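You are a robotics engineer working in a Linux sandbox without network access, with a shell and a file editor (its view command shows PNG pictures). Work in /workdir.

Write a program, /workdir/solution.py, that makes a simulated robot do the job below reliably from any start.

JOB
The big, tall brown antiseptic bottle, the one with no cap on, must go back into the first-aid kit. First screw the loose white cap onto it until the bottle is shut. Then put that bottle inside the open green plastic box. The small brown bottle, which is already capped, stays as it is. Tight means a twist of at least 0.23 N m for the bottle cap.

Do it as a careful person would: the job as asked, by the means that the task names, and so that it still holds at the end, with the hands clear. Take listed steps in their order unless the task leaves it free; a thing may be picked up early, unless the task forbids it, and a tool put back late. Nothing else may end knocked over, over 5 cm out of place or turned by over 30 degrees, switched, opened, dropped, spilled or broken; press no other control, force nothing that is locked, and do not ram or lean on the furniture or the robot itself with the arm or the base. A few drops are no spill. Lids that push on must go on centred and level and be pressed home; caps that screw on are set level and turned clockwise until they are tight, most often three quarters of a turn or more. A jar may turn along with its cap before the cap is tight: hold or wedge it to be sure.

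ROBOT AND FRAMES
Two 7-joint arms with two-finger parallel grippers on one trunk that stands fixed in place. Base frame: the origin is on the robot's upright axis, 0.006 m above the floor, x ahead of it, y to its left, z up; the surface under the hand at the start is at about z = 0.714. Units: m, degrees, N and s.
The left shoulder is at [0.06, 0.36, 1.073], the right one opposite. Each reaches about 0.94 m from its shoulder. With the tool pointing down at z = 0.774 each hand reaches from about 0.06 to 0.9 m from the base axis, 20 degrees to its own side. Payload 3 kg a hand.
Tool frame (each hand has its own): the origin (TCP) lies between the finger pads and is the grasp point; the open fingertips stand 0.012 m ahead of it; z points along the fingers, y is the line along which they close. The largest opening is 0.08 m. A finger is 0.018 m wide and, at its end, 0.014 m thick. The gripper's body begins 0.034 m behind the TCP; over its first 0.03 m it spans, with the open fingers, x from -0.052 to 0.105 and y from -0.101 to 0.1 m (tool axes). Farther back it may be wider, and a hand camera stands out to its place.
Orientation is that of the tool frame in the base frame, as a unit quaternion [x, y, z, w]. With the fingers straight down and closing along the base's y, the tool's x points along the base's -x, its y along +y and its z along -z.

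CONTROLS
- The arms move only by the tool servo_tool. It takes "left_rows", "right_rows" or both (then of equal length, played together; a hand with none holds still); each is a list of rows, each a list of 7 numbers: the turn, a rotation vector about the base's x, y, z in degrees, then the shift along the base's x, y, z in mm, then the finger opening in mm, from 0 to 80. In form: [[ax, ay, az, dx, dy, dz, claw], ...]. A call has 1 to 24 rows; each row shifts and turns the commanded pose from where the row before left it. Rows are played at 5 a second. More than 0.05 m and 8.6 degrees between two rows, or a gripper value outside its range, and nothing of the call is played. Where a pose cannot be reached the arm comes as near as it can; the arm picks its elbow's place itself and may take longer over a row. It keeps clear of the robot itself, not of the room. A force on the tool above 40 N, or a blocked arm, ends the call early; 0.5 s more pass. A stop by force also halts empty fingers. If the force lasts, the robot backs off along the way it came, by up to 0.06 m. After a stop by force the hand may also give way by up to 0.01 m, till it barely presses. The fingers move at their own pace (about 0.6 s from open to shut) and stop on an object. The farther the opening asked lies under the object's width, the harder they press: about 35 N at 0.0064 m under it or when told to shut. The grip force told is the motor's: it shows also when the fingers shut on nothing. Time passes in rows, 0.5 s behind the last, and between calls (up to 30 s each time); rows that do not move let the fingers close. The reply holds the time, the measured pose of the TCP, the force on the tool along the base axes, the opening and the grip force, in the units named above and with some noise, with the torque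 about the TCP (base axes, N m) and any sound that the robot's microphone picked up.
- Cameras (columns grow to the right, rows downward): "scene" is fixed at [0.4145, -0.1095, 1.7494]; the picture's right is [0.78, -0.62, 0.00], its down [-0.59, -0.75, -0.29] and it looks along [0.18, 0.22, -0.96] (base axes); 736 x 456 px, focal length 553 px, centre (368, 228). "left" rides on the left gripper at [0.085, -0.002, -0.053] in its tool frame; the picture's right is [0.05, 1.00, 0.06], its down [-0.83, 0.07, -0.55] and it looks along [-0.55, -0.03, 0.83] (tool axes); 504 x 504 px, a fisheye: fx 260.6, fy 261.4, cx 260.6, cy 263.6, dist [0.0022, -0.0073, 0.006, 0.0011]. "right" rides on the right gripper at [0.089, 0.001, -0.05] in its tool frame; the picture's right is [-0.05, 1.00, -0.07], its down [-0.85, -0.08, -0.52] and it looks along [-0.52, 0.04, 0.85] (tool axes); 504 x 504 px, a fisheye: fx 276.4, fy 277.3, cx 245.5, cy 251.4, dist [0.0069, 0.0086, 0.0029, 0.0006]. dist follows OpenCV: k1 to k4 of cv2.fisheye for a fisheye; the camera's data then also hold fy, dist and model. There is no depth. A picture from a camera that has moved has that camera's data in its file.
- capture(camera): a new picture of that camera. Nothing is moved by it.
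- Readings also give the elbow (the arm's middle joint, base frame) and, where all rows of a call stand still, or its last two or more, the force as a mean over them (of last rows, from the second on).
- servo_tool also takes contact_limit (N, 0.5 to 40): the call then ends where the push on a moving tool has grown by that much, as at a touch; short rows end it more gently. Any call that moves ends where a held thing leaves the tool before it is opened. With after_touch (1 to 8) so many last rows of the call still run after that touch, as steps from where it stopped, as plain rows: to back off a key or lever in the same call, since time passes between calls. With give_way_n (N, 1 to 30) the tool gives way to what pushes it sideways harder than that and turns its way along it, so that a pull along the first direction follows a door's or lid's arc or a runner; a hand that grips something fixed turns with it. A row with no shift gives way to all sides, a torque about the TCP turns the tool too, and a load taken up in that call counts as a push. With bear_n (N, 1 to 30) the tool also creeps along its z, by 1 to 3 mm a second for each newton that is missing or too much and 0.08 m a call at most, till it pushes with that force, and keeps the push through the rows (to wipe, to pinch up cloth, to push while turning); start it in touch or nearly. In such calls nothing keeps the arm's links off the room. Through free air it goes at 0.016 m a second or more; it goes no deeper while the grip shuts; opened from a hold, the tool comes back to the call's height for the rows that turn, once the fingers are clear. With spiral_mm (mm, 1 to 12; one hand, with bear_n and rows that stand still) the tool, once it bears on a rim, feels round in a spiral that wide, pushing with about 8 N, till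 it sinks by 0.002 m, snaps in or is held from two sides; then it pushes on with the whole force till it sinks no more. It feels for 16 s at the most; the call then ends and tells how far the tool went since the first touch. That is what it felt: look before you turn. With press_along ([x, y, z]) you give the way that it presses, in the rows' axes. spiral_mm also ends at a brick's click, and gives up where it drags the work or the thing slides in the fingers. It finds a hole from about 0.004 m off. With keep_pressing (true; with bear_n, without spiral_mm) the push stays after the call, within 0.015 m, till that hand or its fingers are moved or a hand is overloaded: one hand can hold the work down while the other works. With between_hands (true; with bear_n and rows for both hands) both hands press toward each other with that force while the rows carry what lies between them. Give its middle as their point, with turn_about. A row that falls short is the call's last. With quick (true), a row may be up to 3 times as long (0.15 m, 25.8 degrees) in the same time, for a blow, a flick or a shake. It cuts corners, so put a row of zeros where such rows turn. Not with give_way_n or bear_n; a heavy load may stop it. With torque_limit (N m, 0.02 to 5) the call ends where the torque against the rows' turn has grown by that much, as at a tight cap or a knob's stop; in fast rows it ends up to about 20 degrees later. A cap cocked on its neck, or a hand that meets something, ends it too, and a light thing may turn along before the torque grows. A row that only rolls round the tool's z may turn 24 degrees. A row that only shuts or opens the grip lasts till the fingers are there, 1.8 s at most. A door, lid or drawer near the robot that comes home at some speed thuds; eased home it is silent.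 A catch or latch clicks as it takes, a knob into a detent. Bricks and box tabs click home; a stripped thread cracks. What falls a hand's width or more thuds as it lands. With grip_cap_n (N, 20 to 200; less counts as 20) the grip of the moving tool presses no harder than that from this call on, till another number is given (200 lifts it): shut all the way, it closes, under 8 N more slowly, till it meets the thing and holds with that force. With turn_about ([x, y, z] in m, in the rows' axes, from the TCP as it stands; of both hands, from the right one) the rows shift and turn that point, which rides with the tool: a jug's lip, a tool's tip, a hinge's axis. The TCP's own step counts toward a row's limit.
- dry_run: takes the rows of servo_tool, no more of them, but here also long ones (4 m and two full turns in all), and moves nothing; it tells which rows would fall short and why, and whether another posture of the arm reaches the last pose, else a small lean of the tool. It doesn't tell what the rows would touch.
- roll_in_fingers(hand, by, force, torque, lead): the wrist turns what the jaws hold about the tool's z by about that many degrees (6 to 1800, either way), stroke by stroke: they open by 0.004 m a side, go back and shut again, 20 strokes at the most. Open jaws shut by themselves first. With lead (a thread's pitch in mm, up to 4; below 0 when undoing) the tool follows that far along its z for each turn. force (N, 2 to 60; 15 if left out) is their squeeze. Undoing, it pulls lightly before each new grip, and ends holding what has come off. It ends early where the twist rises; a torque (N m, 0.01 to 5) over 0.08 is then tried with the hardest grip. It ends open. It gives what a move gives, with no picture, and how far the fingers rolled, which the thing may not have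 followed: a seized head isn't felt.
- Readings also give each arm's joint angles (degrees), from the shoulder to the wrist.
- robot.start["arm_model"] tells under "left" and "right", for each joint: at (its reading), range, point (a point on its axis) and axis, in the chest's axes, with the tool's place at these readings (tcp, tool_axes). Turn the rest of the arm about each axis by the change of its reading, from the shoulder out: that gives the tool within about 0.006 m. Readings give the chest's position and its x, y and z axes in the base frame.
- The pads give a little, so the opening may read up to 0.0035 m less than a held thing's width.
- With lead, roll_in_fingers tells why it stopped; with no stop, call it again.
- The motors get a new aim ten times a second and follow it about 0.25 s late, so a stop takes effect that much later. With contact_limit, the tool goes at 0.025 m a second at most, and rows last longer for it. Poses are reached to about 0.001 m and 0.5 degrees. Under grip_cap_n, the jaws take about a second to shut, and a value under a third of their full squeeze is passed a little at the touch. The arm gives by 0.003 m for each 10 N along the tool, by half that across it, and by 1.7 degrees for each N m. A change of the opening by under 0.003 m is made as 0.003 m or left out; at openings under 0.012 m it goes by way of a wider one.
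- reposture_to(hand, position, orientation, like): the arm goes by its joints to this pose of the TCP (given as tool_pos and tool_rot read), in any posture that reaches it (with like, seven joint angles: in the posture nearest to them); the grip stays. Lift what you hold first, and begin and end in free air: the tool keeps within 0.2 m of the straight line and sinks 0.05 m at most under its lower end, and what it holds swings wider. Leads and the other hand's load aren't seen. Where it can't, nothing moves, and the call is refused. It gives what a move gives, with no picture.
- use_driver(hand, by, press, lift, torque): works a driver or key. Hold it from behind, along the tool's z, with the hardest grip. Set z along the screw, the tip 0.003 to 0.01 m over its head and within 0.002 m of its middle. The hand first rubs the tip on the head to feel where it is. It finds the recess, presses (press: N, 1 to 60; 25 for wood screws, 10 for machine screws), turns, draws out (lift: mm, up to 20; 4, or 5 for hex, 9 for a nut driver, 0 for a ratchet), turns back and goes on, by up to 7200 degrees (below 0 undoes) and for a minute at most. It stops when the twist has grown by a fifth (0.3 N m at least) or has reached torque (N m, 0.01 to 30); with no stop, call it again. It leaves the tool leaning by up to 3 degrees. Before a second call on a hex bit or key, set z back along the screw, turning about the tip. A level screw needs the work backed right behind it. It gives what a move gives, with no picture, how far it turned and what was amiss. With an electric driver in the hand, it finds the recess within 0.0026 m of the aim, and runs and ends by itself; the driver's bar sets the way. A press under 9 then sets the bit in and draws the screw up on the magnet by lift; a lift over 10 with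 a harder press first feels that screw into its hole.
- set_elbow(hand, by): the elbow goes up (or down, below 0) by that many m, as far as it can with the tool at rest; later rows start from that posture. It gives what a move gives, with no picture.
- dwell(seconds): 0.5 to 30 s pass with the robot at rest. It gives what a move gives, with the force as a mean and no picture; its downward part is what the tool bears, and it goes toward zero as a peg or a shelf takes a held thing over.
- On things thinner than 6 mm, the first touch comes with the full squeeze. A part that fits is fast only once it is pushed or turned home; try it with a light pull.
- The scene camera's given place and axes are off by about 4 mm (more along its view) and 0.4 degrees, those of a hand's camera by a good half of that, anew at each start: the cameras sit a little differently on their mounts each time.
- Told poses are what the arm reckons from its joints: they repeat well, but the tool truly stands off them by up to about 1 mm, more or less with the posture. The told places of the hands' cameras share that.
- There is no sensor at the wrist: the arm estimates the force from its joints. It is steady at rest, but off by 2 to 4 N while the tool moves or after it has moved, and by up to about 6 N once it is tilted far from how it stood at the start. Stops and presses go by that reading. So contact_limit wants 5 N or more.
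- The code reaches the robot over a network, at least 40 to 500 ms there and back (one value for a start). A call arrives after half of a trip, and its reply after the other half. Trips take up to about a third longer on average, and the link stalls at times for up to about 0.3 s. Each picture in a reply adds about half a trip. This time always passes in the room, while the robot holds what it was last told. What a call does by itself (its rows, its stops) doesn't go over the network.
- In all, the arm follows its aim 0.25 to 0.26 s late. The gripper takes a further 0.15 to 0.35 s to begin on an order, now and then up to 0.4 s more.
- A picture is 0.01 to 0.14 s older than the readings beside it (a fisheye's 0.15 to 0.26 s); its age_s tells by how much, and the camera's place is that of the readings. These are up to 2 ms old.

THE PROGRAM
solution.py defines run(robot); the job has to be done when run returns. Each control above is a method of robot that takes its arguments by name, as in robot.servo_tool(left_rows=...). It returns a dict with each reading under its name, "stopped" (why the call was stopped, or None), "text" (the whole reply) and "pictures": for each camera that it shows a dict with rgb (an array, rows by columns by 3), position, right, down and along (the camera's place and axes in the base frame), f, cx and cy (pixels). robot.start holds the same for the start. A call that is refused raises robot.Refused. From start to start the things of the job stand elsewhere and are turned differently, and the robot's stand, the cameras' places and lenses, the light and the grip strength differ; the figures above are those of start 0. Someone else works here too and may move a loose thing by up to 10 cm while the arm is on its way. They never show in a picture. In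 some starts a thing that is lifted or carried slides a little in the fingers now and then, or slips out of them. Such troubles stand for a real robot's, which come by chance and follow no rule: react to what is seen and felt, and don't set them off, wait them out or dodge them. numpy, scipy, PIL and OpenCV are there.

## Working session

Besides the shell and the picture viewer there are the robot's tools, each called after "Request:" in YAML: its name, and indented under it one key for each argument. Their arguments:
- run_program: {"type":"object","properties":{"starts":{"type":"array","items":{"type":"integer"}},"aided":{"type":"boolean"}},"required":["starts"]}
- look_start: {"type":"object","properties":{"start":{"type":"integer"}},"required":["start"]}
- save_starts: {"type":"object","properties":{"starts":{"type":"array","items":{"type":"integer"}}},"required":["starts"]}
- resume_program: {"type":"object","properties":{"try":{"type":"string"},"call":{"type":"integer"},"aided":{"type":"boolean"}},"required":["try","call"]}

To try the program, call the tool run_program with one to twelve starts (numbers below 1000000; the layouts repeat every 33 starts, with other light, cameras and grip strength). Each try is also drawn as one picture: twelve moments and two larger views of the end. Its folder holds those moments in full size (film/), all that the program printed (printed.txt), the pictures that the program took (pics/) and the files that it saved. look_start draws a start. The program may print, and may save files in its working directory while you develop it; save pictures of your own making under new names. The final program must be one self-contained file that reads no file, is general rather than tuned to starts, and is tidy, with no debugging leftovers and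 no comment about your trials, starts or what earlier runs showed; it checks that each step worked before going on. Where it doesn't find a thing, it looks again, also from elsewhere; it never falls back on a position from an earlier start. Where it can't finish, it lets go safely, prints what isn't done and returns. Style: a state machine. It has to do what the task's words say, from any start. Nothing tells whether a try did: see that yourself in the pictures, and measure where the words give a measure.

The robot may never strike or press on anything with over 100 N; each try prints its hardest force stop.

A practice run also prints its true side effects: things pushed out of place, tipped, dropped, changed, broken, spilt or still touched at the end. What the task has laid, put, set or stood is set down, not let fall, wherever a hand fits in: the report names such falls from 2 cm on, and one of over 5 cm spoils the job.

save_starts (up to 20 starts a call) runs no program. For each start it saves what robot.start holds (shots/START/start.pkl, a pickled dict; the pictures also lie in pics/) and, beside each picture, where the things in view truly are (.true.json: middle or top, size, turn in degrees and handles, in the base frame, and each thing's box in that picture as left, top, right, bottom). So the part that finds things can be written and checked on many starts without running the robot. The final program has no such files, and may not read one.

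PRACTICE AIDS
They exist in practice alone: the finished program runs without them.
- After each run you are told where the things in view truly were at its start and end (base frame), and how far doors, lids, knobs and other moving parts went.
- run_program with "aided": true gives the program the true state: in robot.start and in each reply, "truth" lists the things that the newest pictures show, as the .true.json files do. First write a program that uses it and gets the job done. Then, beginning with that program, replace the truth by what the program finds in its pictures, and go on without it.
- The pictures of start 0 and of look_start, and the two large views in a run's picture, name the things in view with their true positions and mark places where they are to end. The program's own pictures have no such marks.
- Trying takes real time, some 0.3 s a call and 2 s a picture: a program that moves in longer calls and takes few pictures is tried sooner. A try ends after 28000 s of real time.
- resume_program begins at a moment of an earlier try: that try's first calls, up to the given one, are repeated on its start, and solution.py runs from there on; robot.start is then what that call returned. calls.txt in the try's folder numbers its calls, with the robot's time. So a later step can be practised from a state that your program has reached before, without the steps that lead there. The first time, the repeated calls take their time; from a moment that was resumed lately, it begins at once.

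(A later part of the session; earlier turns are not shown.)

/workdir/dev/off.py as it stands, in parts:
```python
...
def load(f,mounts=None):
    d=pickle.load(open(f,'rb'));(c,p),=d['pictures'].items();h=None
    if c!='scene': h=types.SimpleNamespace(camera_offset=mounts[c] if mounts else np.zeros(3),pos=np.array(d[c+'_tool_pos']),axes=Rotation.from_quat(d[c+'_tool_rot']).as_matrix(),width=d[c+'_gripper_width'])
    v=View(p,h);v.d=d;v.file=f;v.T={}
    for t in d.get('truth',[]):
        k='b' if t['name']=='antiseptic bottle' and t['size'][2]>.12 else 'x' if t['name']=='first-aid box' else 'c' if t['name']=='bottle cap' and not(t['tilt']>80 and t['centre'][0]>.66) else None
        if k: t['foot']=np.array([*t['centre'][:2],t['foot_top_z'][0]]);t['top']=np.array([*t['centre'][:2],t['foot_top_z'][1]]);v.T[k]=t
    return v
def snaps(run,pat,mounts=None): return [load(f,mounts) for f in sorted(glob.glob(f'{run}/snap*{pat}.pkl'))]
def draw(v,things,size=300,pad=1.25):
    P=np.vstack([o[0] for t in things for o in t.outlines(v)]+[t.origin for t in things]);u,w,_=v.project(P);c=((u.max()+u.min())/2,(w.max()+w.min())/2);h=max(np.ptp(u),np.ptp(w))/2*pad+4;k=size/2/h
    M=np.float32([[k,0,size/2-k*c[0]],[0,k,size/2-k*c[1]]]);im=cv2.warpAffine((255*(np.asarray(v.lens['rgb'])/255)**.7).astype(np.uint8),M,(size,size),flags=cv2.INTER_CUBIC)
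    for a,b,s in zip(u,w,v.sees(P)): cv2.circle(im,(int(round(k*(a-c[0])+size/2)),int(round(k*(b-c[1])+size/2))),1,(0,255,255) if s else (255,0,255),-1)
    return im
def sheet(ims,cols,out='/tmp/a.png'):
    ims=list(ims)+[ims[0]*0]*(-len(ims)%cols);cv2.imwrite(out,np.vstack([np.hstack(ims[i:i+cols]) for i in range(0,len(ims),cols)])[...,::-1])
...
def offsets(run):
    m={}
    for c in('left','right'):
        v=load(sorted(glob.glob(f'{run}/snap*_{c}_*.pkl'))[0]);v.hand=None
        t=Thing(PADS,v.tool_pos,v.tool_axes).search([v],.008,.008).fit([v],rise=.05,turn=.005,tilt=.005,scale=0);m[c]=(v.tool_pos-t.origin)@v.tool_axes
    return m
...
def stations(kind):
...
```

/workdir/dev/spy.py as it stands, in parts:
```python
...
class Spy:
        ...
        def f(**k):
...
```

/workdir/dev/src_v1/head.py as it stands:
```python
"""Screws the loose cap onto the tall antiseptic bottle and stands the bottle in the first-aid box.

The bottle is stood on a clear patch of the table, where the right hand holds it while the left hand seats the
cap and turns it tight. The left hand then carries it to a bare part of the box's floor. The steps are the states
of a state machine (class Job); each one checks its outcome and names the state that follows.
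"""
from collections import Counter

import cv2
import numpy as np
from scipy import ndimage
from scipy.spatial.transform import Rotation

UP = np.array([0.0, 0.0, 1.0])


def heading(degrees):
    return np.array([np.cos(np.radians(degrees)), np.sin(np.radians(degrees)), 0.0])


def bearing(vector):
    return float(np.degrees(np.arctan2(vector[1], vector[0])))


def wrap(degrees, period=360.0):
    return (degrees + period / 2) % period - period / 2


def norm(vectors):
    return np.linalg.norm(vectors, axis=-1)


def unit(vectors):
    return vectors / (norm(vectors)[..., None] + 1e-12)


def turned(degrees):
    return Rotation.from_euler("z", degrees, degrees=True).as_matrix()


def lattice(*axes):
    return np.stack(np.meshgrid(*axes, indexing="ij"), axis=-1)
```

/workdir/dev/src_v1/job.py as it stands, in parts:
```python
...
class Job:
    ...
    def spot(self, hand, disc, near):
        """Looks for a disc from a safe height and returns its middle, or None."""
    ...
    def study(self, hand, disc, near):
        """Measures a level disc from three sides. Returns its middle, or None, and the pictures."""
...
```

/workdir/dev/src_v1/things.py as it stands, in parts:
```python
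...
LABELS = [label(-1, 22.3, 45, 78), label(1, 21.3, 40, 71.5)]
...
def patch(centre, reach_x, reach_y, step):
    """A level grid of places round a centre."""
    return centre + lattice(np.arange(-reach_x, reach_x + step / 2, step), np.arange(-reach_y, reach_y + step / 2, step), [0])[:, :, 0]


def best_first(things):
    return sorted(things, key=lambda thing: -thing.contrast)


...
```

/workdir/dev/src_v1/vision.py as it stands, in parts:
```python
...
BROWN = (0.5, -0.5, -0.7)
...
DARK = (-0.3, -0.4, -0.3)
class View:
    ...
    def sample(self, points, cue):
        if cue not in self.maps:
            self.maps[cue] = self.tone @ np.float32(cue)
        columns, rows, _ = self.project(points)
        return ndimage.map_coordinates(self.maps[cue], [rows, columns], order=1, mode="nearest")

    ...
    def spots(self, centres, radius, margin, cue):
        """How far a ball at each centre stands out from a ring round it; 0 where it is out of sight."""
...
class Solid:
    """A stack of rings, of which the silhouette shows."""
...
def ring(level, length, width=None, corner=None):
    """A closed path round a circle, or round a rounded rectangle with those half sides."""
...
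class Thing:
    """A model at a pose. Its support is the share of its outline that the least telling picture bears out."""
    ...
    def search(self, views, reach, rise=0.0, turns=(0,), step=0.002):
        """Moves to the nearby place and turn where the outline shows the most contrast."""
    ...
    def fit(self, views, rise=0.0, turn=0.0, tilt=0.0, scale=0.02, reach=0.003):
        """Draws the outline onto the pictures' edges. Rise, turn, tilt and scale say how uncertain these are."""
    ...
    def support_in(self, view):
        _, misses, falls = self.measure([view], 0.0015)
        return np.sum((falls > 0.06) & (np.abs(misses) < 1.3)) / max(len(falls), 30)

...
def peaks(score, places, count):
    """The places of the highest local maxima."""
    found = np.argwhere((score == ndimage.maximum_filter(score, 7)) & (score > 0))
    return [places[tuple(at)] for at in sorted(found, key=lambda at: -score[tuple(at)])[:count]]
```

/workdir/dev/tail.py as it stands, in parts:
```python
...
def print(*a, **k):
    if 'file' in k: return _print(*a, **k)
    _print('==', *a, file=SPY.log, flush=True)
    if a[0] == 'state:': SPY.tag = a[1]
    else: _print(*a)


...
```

```bash
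cd /workdir && cat > /tmp/a.py <<'E'
exec(open('/workdir/dev/off.py').read())
import copy
GREY=(-1.3,0,1.3)
CAP=[Solid(GREY,[(-10.25,11.5),(10.25,11.5)])]
tip=lambda a:Rotation.from_euler('y',a,degrees=True).as_matrix()
def since(v,b):
    c=copy.copy(v);d=v.tone-b.tone;c.maps={};c.tone=-cv2.GaussianBlur(np.abs(d-np.median(d,axis=(0,1))),(0,0),1.5);return c
def likely(views,places,before):
    places=places+UP*.011
    score=sum(np.clip(ndimage.maximum_filter(view.spots(places,0.013,0.007,GREY),3),-0.05,0.25) for view in views)
    ch=np.clip(4*since(views[-1],before).spots(places,.012,.014,DARK),0,.7)
    sm=ndimage.gaussian_filter(score+ch,1)
    return [(p,sm[np.unravel_index(norm(places-p).argmin(),sm.shape)],ch[np.unravel_index(norm(places-p).argmin(),sm.shape)]) for p in peaks(sm,places,8)]
def hollow(cap,views):
    axis=cap.axes[:,2]
    v=max(views,key=lambda v:abs(unit(v.eye-cap.origin)@axis));side=np.sign((v.eye-cap.origin)@axis)
    mid,rim=(v.sample(cap.origin+ring(side*10.25,r)@cap.axes.T/1000,DARK) for r in(5,10.3))
    return side,np.median(mid)-np.median(rim)
for s in stations('c'):
    c=np.array(s.t['centre']) if s.t else s.study[2].tool_pos-UP*.084
    far=s.box['centre'][0]-.05
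    L=likely(s.over,patch(np.array([(far+.18)/2,0,s.table]),(far-.18)/2,.46,.004),load(glob.glob(s.run+'/snap05*')[0]))
    rank=[(i,round(float(x),2),round(float(y),2)) for i,(p,x,y) in enumerate(L) if norm((p-c)[:2])<.015]
    out=[]
    for V in (s.spot+s.study[:2],s.spot+s.over[:1]):
        P=[Thing(CAP,c+[.005,-.006,0],turned(y)@tip(a)).search(V,.012,0,(-15,0,15)).fit(V,rise=.004,turn=.2*(a==90),scale=0) for a,y in((0,0),(90,0),(90,45),(90,90),(90,135))]
        sup=[np.mean([t.support_in(v) for v in V]) for t in P];con=[t.search(V,0,step=.001).contrast for t in P]
        k=int(np.argmax(sup));b=P[k];side,h=hollow(b,V)
        top=b.axes[:,2]*side*(-1 if h>.12 else 1)
        out.append(f"k{k}/{np.argmax(con)} {sup[k]:.2f} up {sup[0]:.2f} h {h:.2f} e {norm((b.origin-c)[:2])*1000:.1f} "+(f"z{top[2]:.0f}" if k==0 else f"d{wrap(bearing(top)-s.yaw):.0f}"))
    print(s.name,rank[:1],*out,sep=' | ')
E
python3 /tmp/a.py
```

```text
2001clying0 | [(0, 1.1, 0.7)] | k3/3 0.96 up 0.66 h 0.42 e 0.8 d2 | k2/2 1.00 up 0.86 h 0.17 e 0.6 d-0
2001clying1 | [(0, 0.94, 0.69)] | k1/4 0.88 up 0.69 h 0.61 e 0.6 d4 | k3/2 0.99 up 0.88 h -0.03 e 0.8 d98
2001clying2 | [(0, 0.93, 0.7)] | k3/4 0.89 up 0.67 h 0.48 e 0.9 d3 | k4/3 0.96 up 0.87 h 0.21 e 1.4 d5
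2002cflip0 | [(0, 1.05, 0.6)] | k3/3 0.83 up 0.69 h 0.44 e 1.1 d-117 | k2/4 0.97 up 0.88 h 0.19 e 1.7 d-121
2002cflip1 | [] | k0/0 0.15 up 0.15 h -0.04 e 24.5 z1 | k1/1 0.26 up 0.12 h 0.27 e 20.3 d17
2002clying0 | [(0, 1.02, 0.52)] | k3/2 0.84 up 0.64 h 0.44 e 1.6 d4 | k2/4 0.92 up 0.89 h 0.13 e 1.9 d-0
2002clying1 | [(0, 1.07, 0.7)] | k0/0 0.87 up 0.87 h -0.07 e 1.3 z1 | k0/0 0.74 up 0.74 h -0.08 e 1.8 z1
2002clying2 | [(0, 1.1, 0.63)] | k0/0 0.78 up 0.78 h -0.10 e 1.4 z1 | k0/0 0.81 up 0.81 h -0.07 e 1.8 z1
2004cflip0 | [(0, 0.89, 0.7)] | k0/0 0.87 up 0.87 h 0.90 e 0.4 z-1 | k0/0 0.95 up 0.95 h 0.88 e 0.6 z-1
2004cflip1 | [] | k0/4 0.64 up 0.64 h 1.06 e 2.3 z-1 | k2/1 0.44 up 0.42 h 0.02 e 2.6 d59
2004clying0 | [(0, 0.97, 0.68)] | k2/3 0.89 up 0.69 h 0.52 e 1.0 d-1 | k2/4 0.97 up 0.90 h 0.24 e 1.3 d-2
2004clying1 | [(0, 1.05, 0.7)] | k1/4 0.89 up 0.60 h -0.02 e 0.2 d-4 | k2/3 1.00 up 0.93 h -0.06 e 0.6 d-93
2004clying2 | [(0, 1.07, 0.7)] | k1/2 0.91 up 0.61 h 0.57 e 0.4 d2 | k3/3 0.97 up 0.85 h -0.05 e 0.8 d-90
2004clying3 | [(0, 0.96, 0.7)] | k3/3 0.86 up 0.55 h 0.03 e 0.7 d4 | k4/4 0.97 up 0.84 h -0.15 e 2.0 d84
2004clying4 | [(6, 0.45, 0.7)] | k1/4 0.62 up 0.43 h 0.37 e 0.6 d1 | k2/3 0.58 up 0.46 h 0.04 e 0.2 d89
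2004cup0 | [(2, 0.57, 0.0)] | k0/0 0.95 up 0.95 h -0.09 e 0.5 z1 | k0/0 0.86 up 0.86 h -0.08 e 0.9 z1
2005cflip0 | [(0, 1.14, 0.7)] | k0/0 0.90 up 0.90 h 0.93 e 0.6 z-1 | k0/0 0.82 up 0.82 h 0.87 e 1.6 z-1
2005cflip1 | [(4, 0.53, 0.7)] | k0/0 0.68 up 0.68 h 0.96 e 0.7 z-1 | k3/3 0.62 up 0.61 h 0.17 e 2.1 d-92
2005clying0 | [(0, 0.97, 0.59)] | k2/3 0.96 up 0.71 h 0.53 e 1.5 d-1 | k3/2 0.97 up 0.89 h 0.16 e 1.9 d6
2005clying1 | [(0, 0.77, 0.34)] | k1/4 0.91 up 0.69 h 0.34 e 0.8 d1 | k1/4 0.97 up 0.78 h 0.00 e 0.9 d-179
2005clying2 | [(0, 0.77, 0.36)] | k3/3 0.87 up 0.62 h 0.46 e 0.9 d7 | k3/3 0.97 up 0.88 h 0.06 e 1.3 d179
2005clying3 | [(0, 1.05, 0.7)] | k3/3 0.91 up 0.69 h 0.04 e 1.4 d2 | k2/2 0.97 up 0.89 h 0.09 e 2.1 d-0
2005clying4 | [(5, 0.44, 0.7)] | k4/3 0.66 up 0.49 h 0.31 e 0.7 d-2 | k2/3 0.67 up 0.62 h 0.03 e 1.1 d86
2005cup0 | [(4, 0.56, 0.0)] | k0/0 0.93 up 0.93 h -0.09 e 1.0 z1 | k0/0 1.00 up 1.00 h -0.08 e 1.4 z1
2007cflip0 | [(0, 1.14, 0.55)] | k0/0 0.89 up 0.89 h 0.88 e 0.5 z-1 | k0/0 0.86 up 0.86 h 0.83 e 0.8 z-1
2007cflip1 | [(0, 0.77, 0.7)] | k0/0 0.86 up 0.86 h 0.98 e 1.2 z-1 | k0/3 0.78 up 0.78 h 0.96 e 1.6 z-1
2007clying0 | [(0, 1.16, 0.59)] | k2/3 0.94 up 0.69 h 0.58 e 1.3 d0 | k2/4 0.94 up 0.86 h 0.18 e 1.5 d-1
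2007clying1 | [(0, 1.22, 0.69)] | k1/2 0.96 up 0.56 h 0.01 e 0.5 d1 | k3/3 0.95 up 0.81 h -0.09 e 1.3 d89
2007clying2 | [(0, 1.17, 0.55)] | k2/3 0.97 up 0.72 h 0.42 e 1.6 d-2 | k3/2 0.92 up 0.81 h 0.16 e 2.0 d4
2007clying3 | [(0, 1.16, 0.52)] | k2/3 0.86 up 0.62 h 0.02 e 1.1 d2 | k3/4 0.92 up 0.82 h 0.10 e 1.1 d8
2007clying4 | [(0, 1.19, 0.7)] | k2/2 0.88 up 0.54 h 0.03 e 0.5 d-0 | k3/3 0.82 up 0.72 h -0.10 e 0.7 d85
2007cup0 | [(2, 0.63, 0.23)] | k0/0 0.88 up 0.88 h -0.11 e 0.5 z1 | k0/0 0.92 up 0.92 h -0.09 e 0.9 z1
2008cflip0 | [(0, 1.22, 0.7)] | k0/0 0.99 up 0.99 h 1.09 e 0.6 z-1 | k0/0 0.98 up 0.98 h 1.11 e 1.1 z-1
2008cflip1 | [(0, 0.74, 0.7)] | k0/0 0.89 up 0.89 h 1.08 e 0.5 z-1 | k0/3 0.64 up 0.64 h 1.10 e 0.7 z-1
2008clying0 | [(0, 1.08, 0.4)] | k3/3 0.99 up 0.68 h 0.51 e 1.0 d-2 | k2/2 0.94 up 0.83 h 0.28 e 1.2 d-3
2008clying1 | [(0, 1.05, 0.56)] | k1/4 0.91 up 0.53 h 0.42 e 0.8 d1 | k3/3 0.96 up 0.85 h -0.09 e 1.3 d92
2008clying2 | [(0, 0.95, 0.42)] | k3/3 0.93 up 0.56 h 0.51 e 0.6 d2 | k3/3 0.92 up 0.84 h 0.05 e 1.0 d-179
2008clying3 | [(0, 1.17, 0.53)] | k2/2 0.89 up 0.60 h 0.13 e 1.1 d179 | k3/4 0.88 up 0.87 h 0.18 e 2.2 d-171
2008clying4 | [(0, 0.94, 0.7)] | k1/2 0.89 up 0.58 h -0.01 e 0.8 d-0 | k2/3 0.75 up 0.58 h 0.02 e 1.5 d3
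2008cup0 | [(0, 0.88, 0.52)] | k0/0 0.98 up 0.98 h -0.07 e 0.4 z1 | k0/0 0.92 up 0.92 h -0.06 e 1.2 z1
2011cflip0 | [(0, 1.12, 0.7)] | k0/0 0.97 up 0.97 h 1.07 e 1.4 z-1 | k0/0 1.00 up 1.00 h 1.09 e 1.5 z-1
2011cflip1 | [] | k0/0 0.79 up 0.79 h 1.11 e 0.6 z-1 | k0/0 0.73 up 0.73 h 1.04 e 1.3 z-1
2011clying0 | [(0, 1.16, 0.7)] | k2/3 0.94 up 0.64 h 0.46 e 1.1 d1 | k2/2 1.00 up 0.88 h 0.09 e 2.0 d-179
2011clying1 | [(0, 1.03, 0.7)] | k3/3 0.92 up 0.67 h 0.44 e 0.4 d-2 | k3/0 0.88 up 0.82 h 0.20 e 1.3 d-2
2011clying2 | [(0, 1.13, 0.7)] | k3/3 0.97 up 0.72 h 0.29 e 1.0 d9 | k2/2 1.00 up 0.88 h 0.30 e 1.4 d10
2011clying3 | [(0, 1.12, 0.7)] | k2/3 0.92 up 0.67 h 0.01 e 1.2 d-2 | k3/4 0.93 up 0.85 h 0.15 e 1.7 d-176
2011clying4 | [] | k4/4 0.71 up 0.48 h 0.42 e 1.0 d-2 | k2/3 0.71 up 0.63 h 0.07 e 1.5 d87
2011cup0 | [(0, 0.75, 0.05)] | k0/0 0.94 up 0.94 h -0.08 e 0.8 z1 | k0/0 0.96 up 0.96 h -0.08 e 1.4 z1
```

```bash
cd /workdir && cat > /tmp/a.py <<'E'
exec(open('/workdir/dev/off.py').read())
BODY=Solid(BROWN,[(0,25,14,9),(4,26.5,15.5,10),(91,26.5,15.5,10),(97,24,14.5,10),(110,10,10,10),(112,8.5,8.5,8.5),(116,8.5,8.5,8.5)])
M=[BODY,*LABELS]
ims=[]
for s in stations('b'):
    c=np.array(s.t['centre']);t0=time.time()
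    P=[]
    for V in (s.over,):
      for yaw in range(0,360,15):
        for side in(1,-1):
            ax=turned(yaw)@np.array([[0,-side,0],[side,0,0],[0,0,1]])[[2,0,1]]
            ax=np.column_stack([np.cross(UP*side,heading(yaw)),UP*side,heading(yaw)])
            P.append(Thing(M,c-heading(yaw)*.06+[.01,.01,0],ax).search(V,.04,0,step=.004))
    b=best_first(P);t=b[0];c0=t.contrast;t.fit(s.spot+s.study[:2],rise=.004,turn=.2,scale=0,reach=.005)
    print(s.name,round(c0,1),round(b[5].contrast,1),[round(t.support_in(v),2) for v in s.spot+s.study],(t.origin+t.axes[:,2]*.066-c)*1000,round(wrap(bearing(t.axes[:,2])-s.yaw)),round(time.time()-t0,1))
    ims+=[draw(s.spot[0],[t]),draw(s.study[1],[t])]
sheet(ims[:12],6)
E
python3 /tmp/a.py
```

```text
2004blying0 7.7 5.0 [np.float64(0.45), np.float64(0.56), np.float64(0.42), np.float64(0.35)] [ 0.3 -0.1 -1. ] 1 0.8
2004blying1 7.5 5.2 [np.float64(0.58), np.float64(0.4), np.float64(0.52), np.float64(0.39)] [-0.9  0.4 -0.2] -1 0.8
2005blying0 10.2 6.3 [np.float64(0.46), np.float64(0.61), np.float64(0.48), np.float64(0.44)] [-4.3 -4.9  0.1] 0 0.8
2005blying1 10.0 6.5 [np.float64(0.39), np.float64(0.32), np.float64(0.34), np.float64(0.23)] [-4.5 -4.1 -7.2] 2 0.8
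2007blying0 8.8 4.4 [np.float64(0.38), np.float64(0.53), np.float64(0.39), np.float64(0.26)] [ 0.4 -0.5 -1.8] 0 0.8
2007blying1 10.4 5.7 [np.float64(0.4), np.float64(0.32), np.float64(0.34), np.float64(0.36)] [ 1.  -1.4 -1.5] 2 0.8
2008blying0 9.5 6.1 [np.float64(0.49), np.float64(0.53), np.float64(0.45), np.float64(0.45)] [-4.7 -5.3 -0.7] 0 0.8
2008blying1 8.7 5.7 [np.float64(0.65), np.float64(0.44), np.float64(0.51), np.float64(0.53)] [-3.4 -5.9 -1. ] 0 0.8
2011blying0 11.2 5.5 [np.float64(0.45), np.float64(0.6), np.float64(0.44), np.float64(0.39)] [-0.6  0.2  0.5] 1 0.8
2011blying1 7.7 4.6 [np.float64(0.63), np.float64(0.4), np.float64(0.43), np.float64(0.62)] [ 0.  -0.5 -1.2] 1 0.8
```

View /tmp/a.png

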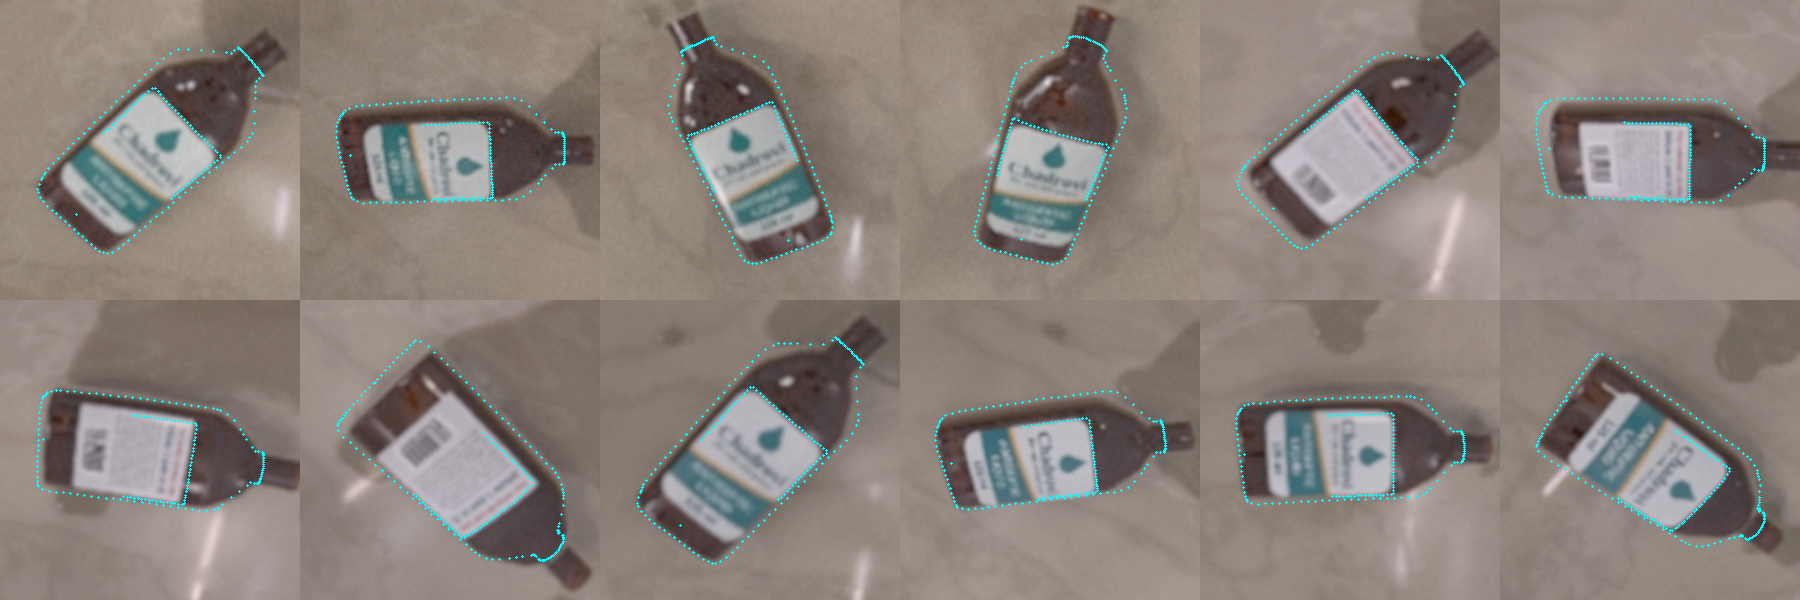

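```bash
cd /workdir && cat > /tmp/a.py <<'E'
exec(open('/workdir/dev/off.py').read())
import copy
GREY=(-1.3,0,1.3)
BODY=Solid(BROWN,[(1,23,12,10),(4,24.5,13.5,11),(84,24.5,13.5,11),(93,22,13,11),(101,17,11.5,10),(109,8.5,8.5,8.5),(116,8.5,8.5,8.5)])
M=[BODY,*LABELS]
def since(v,b):
    c=copy.copy(v);d=v.tone-b.tone;c.maps={};c.tone=-cv2.GaussianBlur(np.abs(d-np.median(d,axis=(0,1))),(0,0),1.5);return c
for s in stations('b'):
    c=np.array(s.t['centre']);t0=time.time()
    far=s.box['centre'][0]+.1
    places=patch(np.array([(far+.18)/2,0,s.table+.0155]),(far-.18)/2,.46,.008)
    ch=ndimage.gaussian_filter(np.clip(since(s.over[-1],load(glob.glob(s.run+'/snap05*')[0])).sample(places,DARK),0,.5),2.5)
    pk=peaks(ch,places,8);rank=[i for i,p in enumerate(pk) if norm(p-c)<.05]
    P=[Thing(M,p-heading(yaw)*.06,np.column_stack([np.cross(UP*-1,heading(yaw)),UP*-1,heading(yaw)])).search(s.over,.04,0,step=.005) for yaw in range(0,360,15) for p in pk[:6]]
    b=best_first(P);t=b[0];V=s.spot+s.study[:2]
    F=[Thing(M,t.origin,t.axes@turned(r)).search(V,.016,0,(-8,-4,0,4,8)).fit(V,rise=.004,turn=.2,scale=0) for r in (0,180)]
    sup=[np.mean([t.support_in(v) for v in V]) for t in F];f=F[np.argmax(sup)]
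    print(s.name,rank,round(t.contrast,1),round(max([x.contrast for x in P if norm(x.origin+x.axes[:,2]*.06-c)>.1]+[0]),1),np.round(sup,2).tolist(),(f.origin+f.axes[:,2]*.066-c)*1000,round(wrap(bearing(f.axes[:,2])-s.yaw)),round(time.time()-t0,1))
CAP=[Solid(GREY,[(-10.25,11.5),(10.25,11.5)])]
ims=[]
for run in sorted(glob.glob('runs/014_*')):
    S=snaps(run,'left_seat_cap',offsets(run));v=S[2]
    if v.opening<.01: continue
    out=[]
    for v in (S[1],S[2],S[3]):
        t=Thing(CAP,v.tool_pos-UP*.012).search([v],0,.014,step=.001);z=(t.origin-v.tool_pos)[2]*1000;out+=[round(z),round(t.contrast,1)]
    ims+=[draw(S[2],[Thing(CAP,S[2].tool_pos-UP*.012).search([S[2]],0,.014,step=.001)],200,2.2)]
    print(run[-4:],*out)
sheet(ims,9)
E
python3 /tmp/a.py; python3 -c "
import pickle;print(pickle.load(open('/workdir/shots/0/start.pkl','rb'))['arm_model']['right']['range'])"
```

```text
2004blying0 [] 6.7 4.6 [0.67, 0.43] [-0.4  0.3  1.3] 0 1.8
2004blying1 [0] 8.0 4.4 [0.72, 0.55] [-0.7  0.4  1.7] 0 1.6
2005blying0 [0] 10.4 4.3 [0.58, 0.61] [0.4 0.  1.8] 0 1.6
2005blying1 [0] 10.3 4.7 [0.53, 0.61] [-0.  -1.   0.8] 1 1.6
2007blying0 [0] 10.2 4.3 [0.63, 0.37] [-0.4  0.   0.5] 0 1.3
2007blying1 [0] 11.3 4.3 [0.59, 0.44] [ 0.5 -0.6 -0.1] 0 1.5
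2008blying0 [0] 11.4 3.9 [0.58, 0.72] [-0.3 -0.6  0.6] -1 1.7
2008blying1 [0] 9.4 4.0 [0.59, 0.7] [-1.   0.5  1. ] 0 1.6
2011blying0 [0] 11.8 4.7 [0.72, 0.56] [-1.1  0.5  2. ] 0 1.7
2011blying1 [0] 8.4 4.7 [0.7, 0.52] [-0.3  0.2  2.4] 1 1.7
2000 -7 1.5 -8 0.7 -6 1.2
2001 -6 1.5 -8 0.7 -7 0.9
2003 -6 1.7 -7 0.7 -6 1.2
2004 -7 1.8 -7 0.8 -7 1.2
2005 -7 1.5 -7 0.7 -7 0.9
2006 -6 1.8 -8 0.7 -7 1.0
2007 -6 1.7 -7 0.7 -7 1.0
2008 -6 1.9 -8 0.8 -6 1.2
2011 -7 1.6 -8 0.9 -7 1.1
[[-164.0, 164.0], [-99.0, 99.0], [-164.0, 164.0], [6.0, 174.0], [-164.0, 164.0], [-33.0, 179.0], [-209.0, 119.0]]
```

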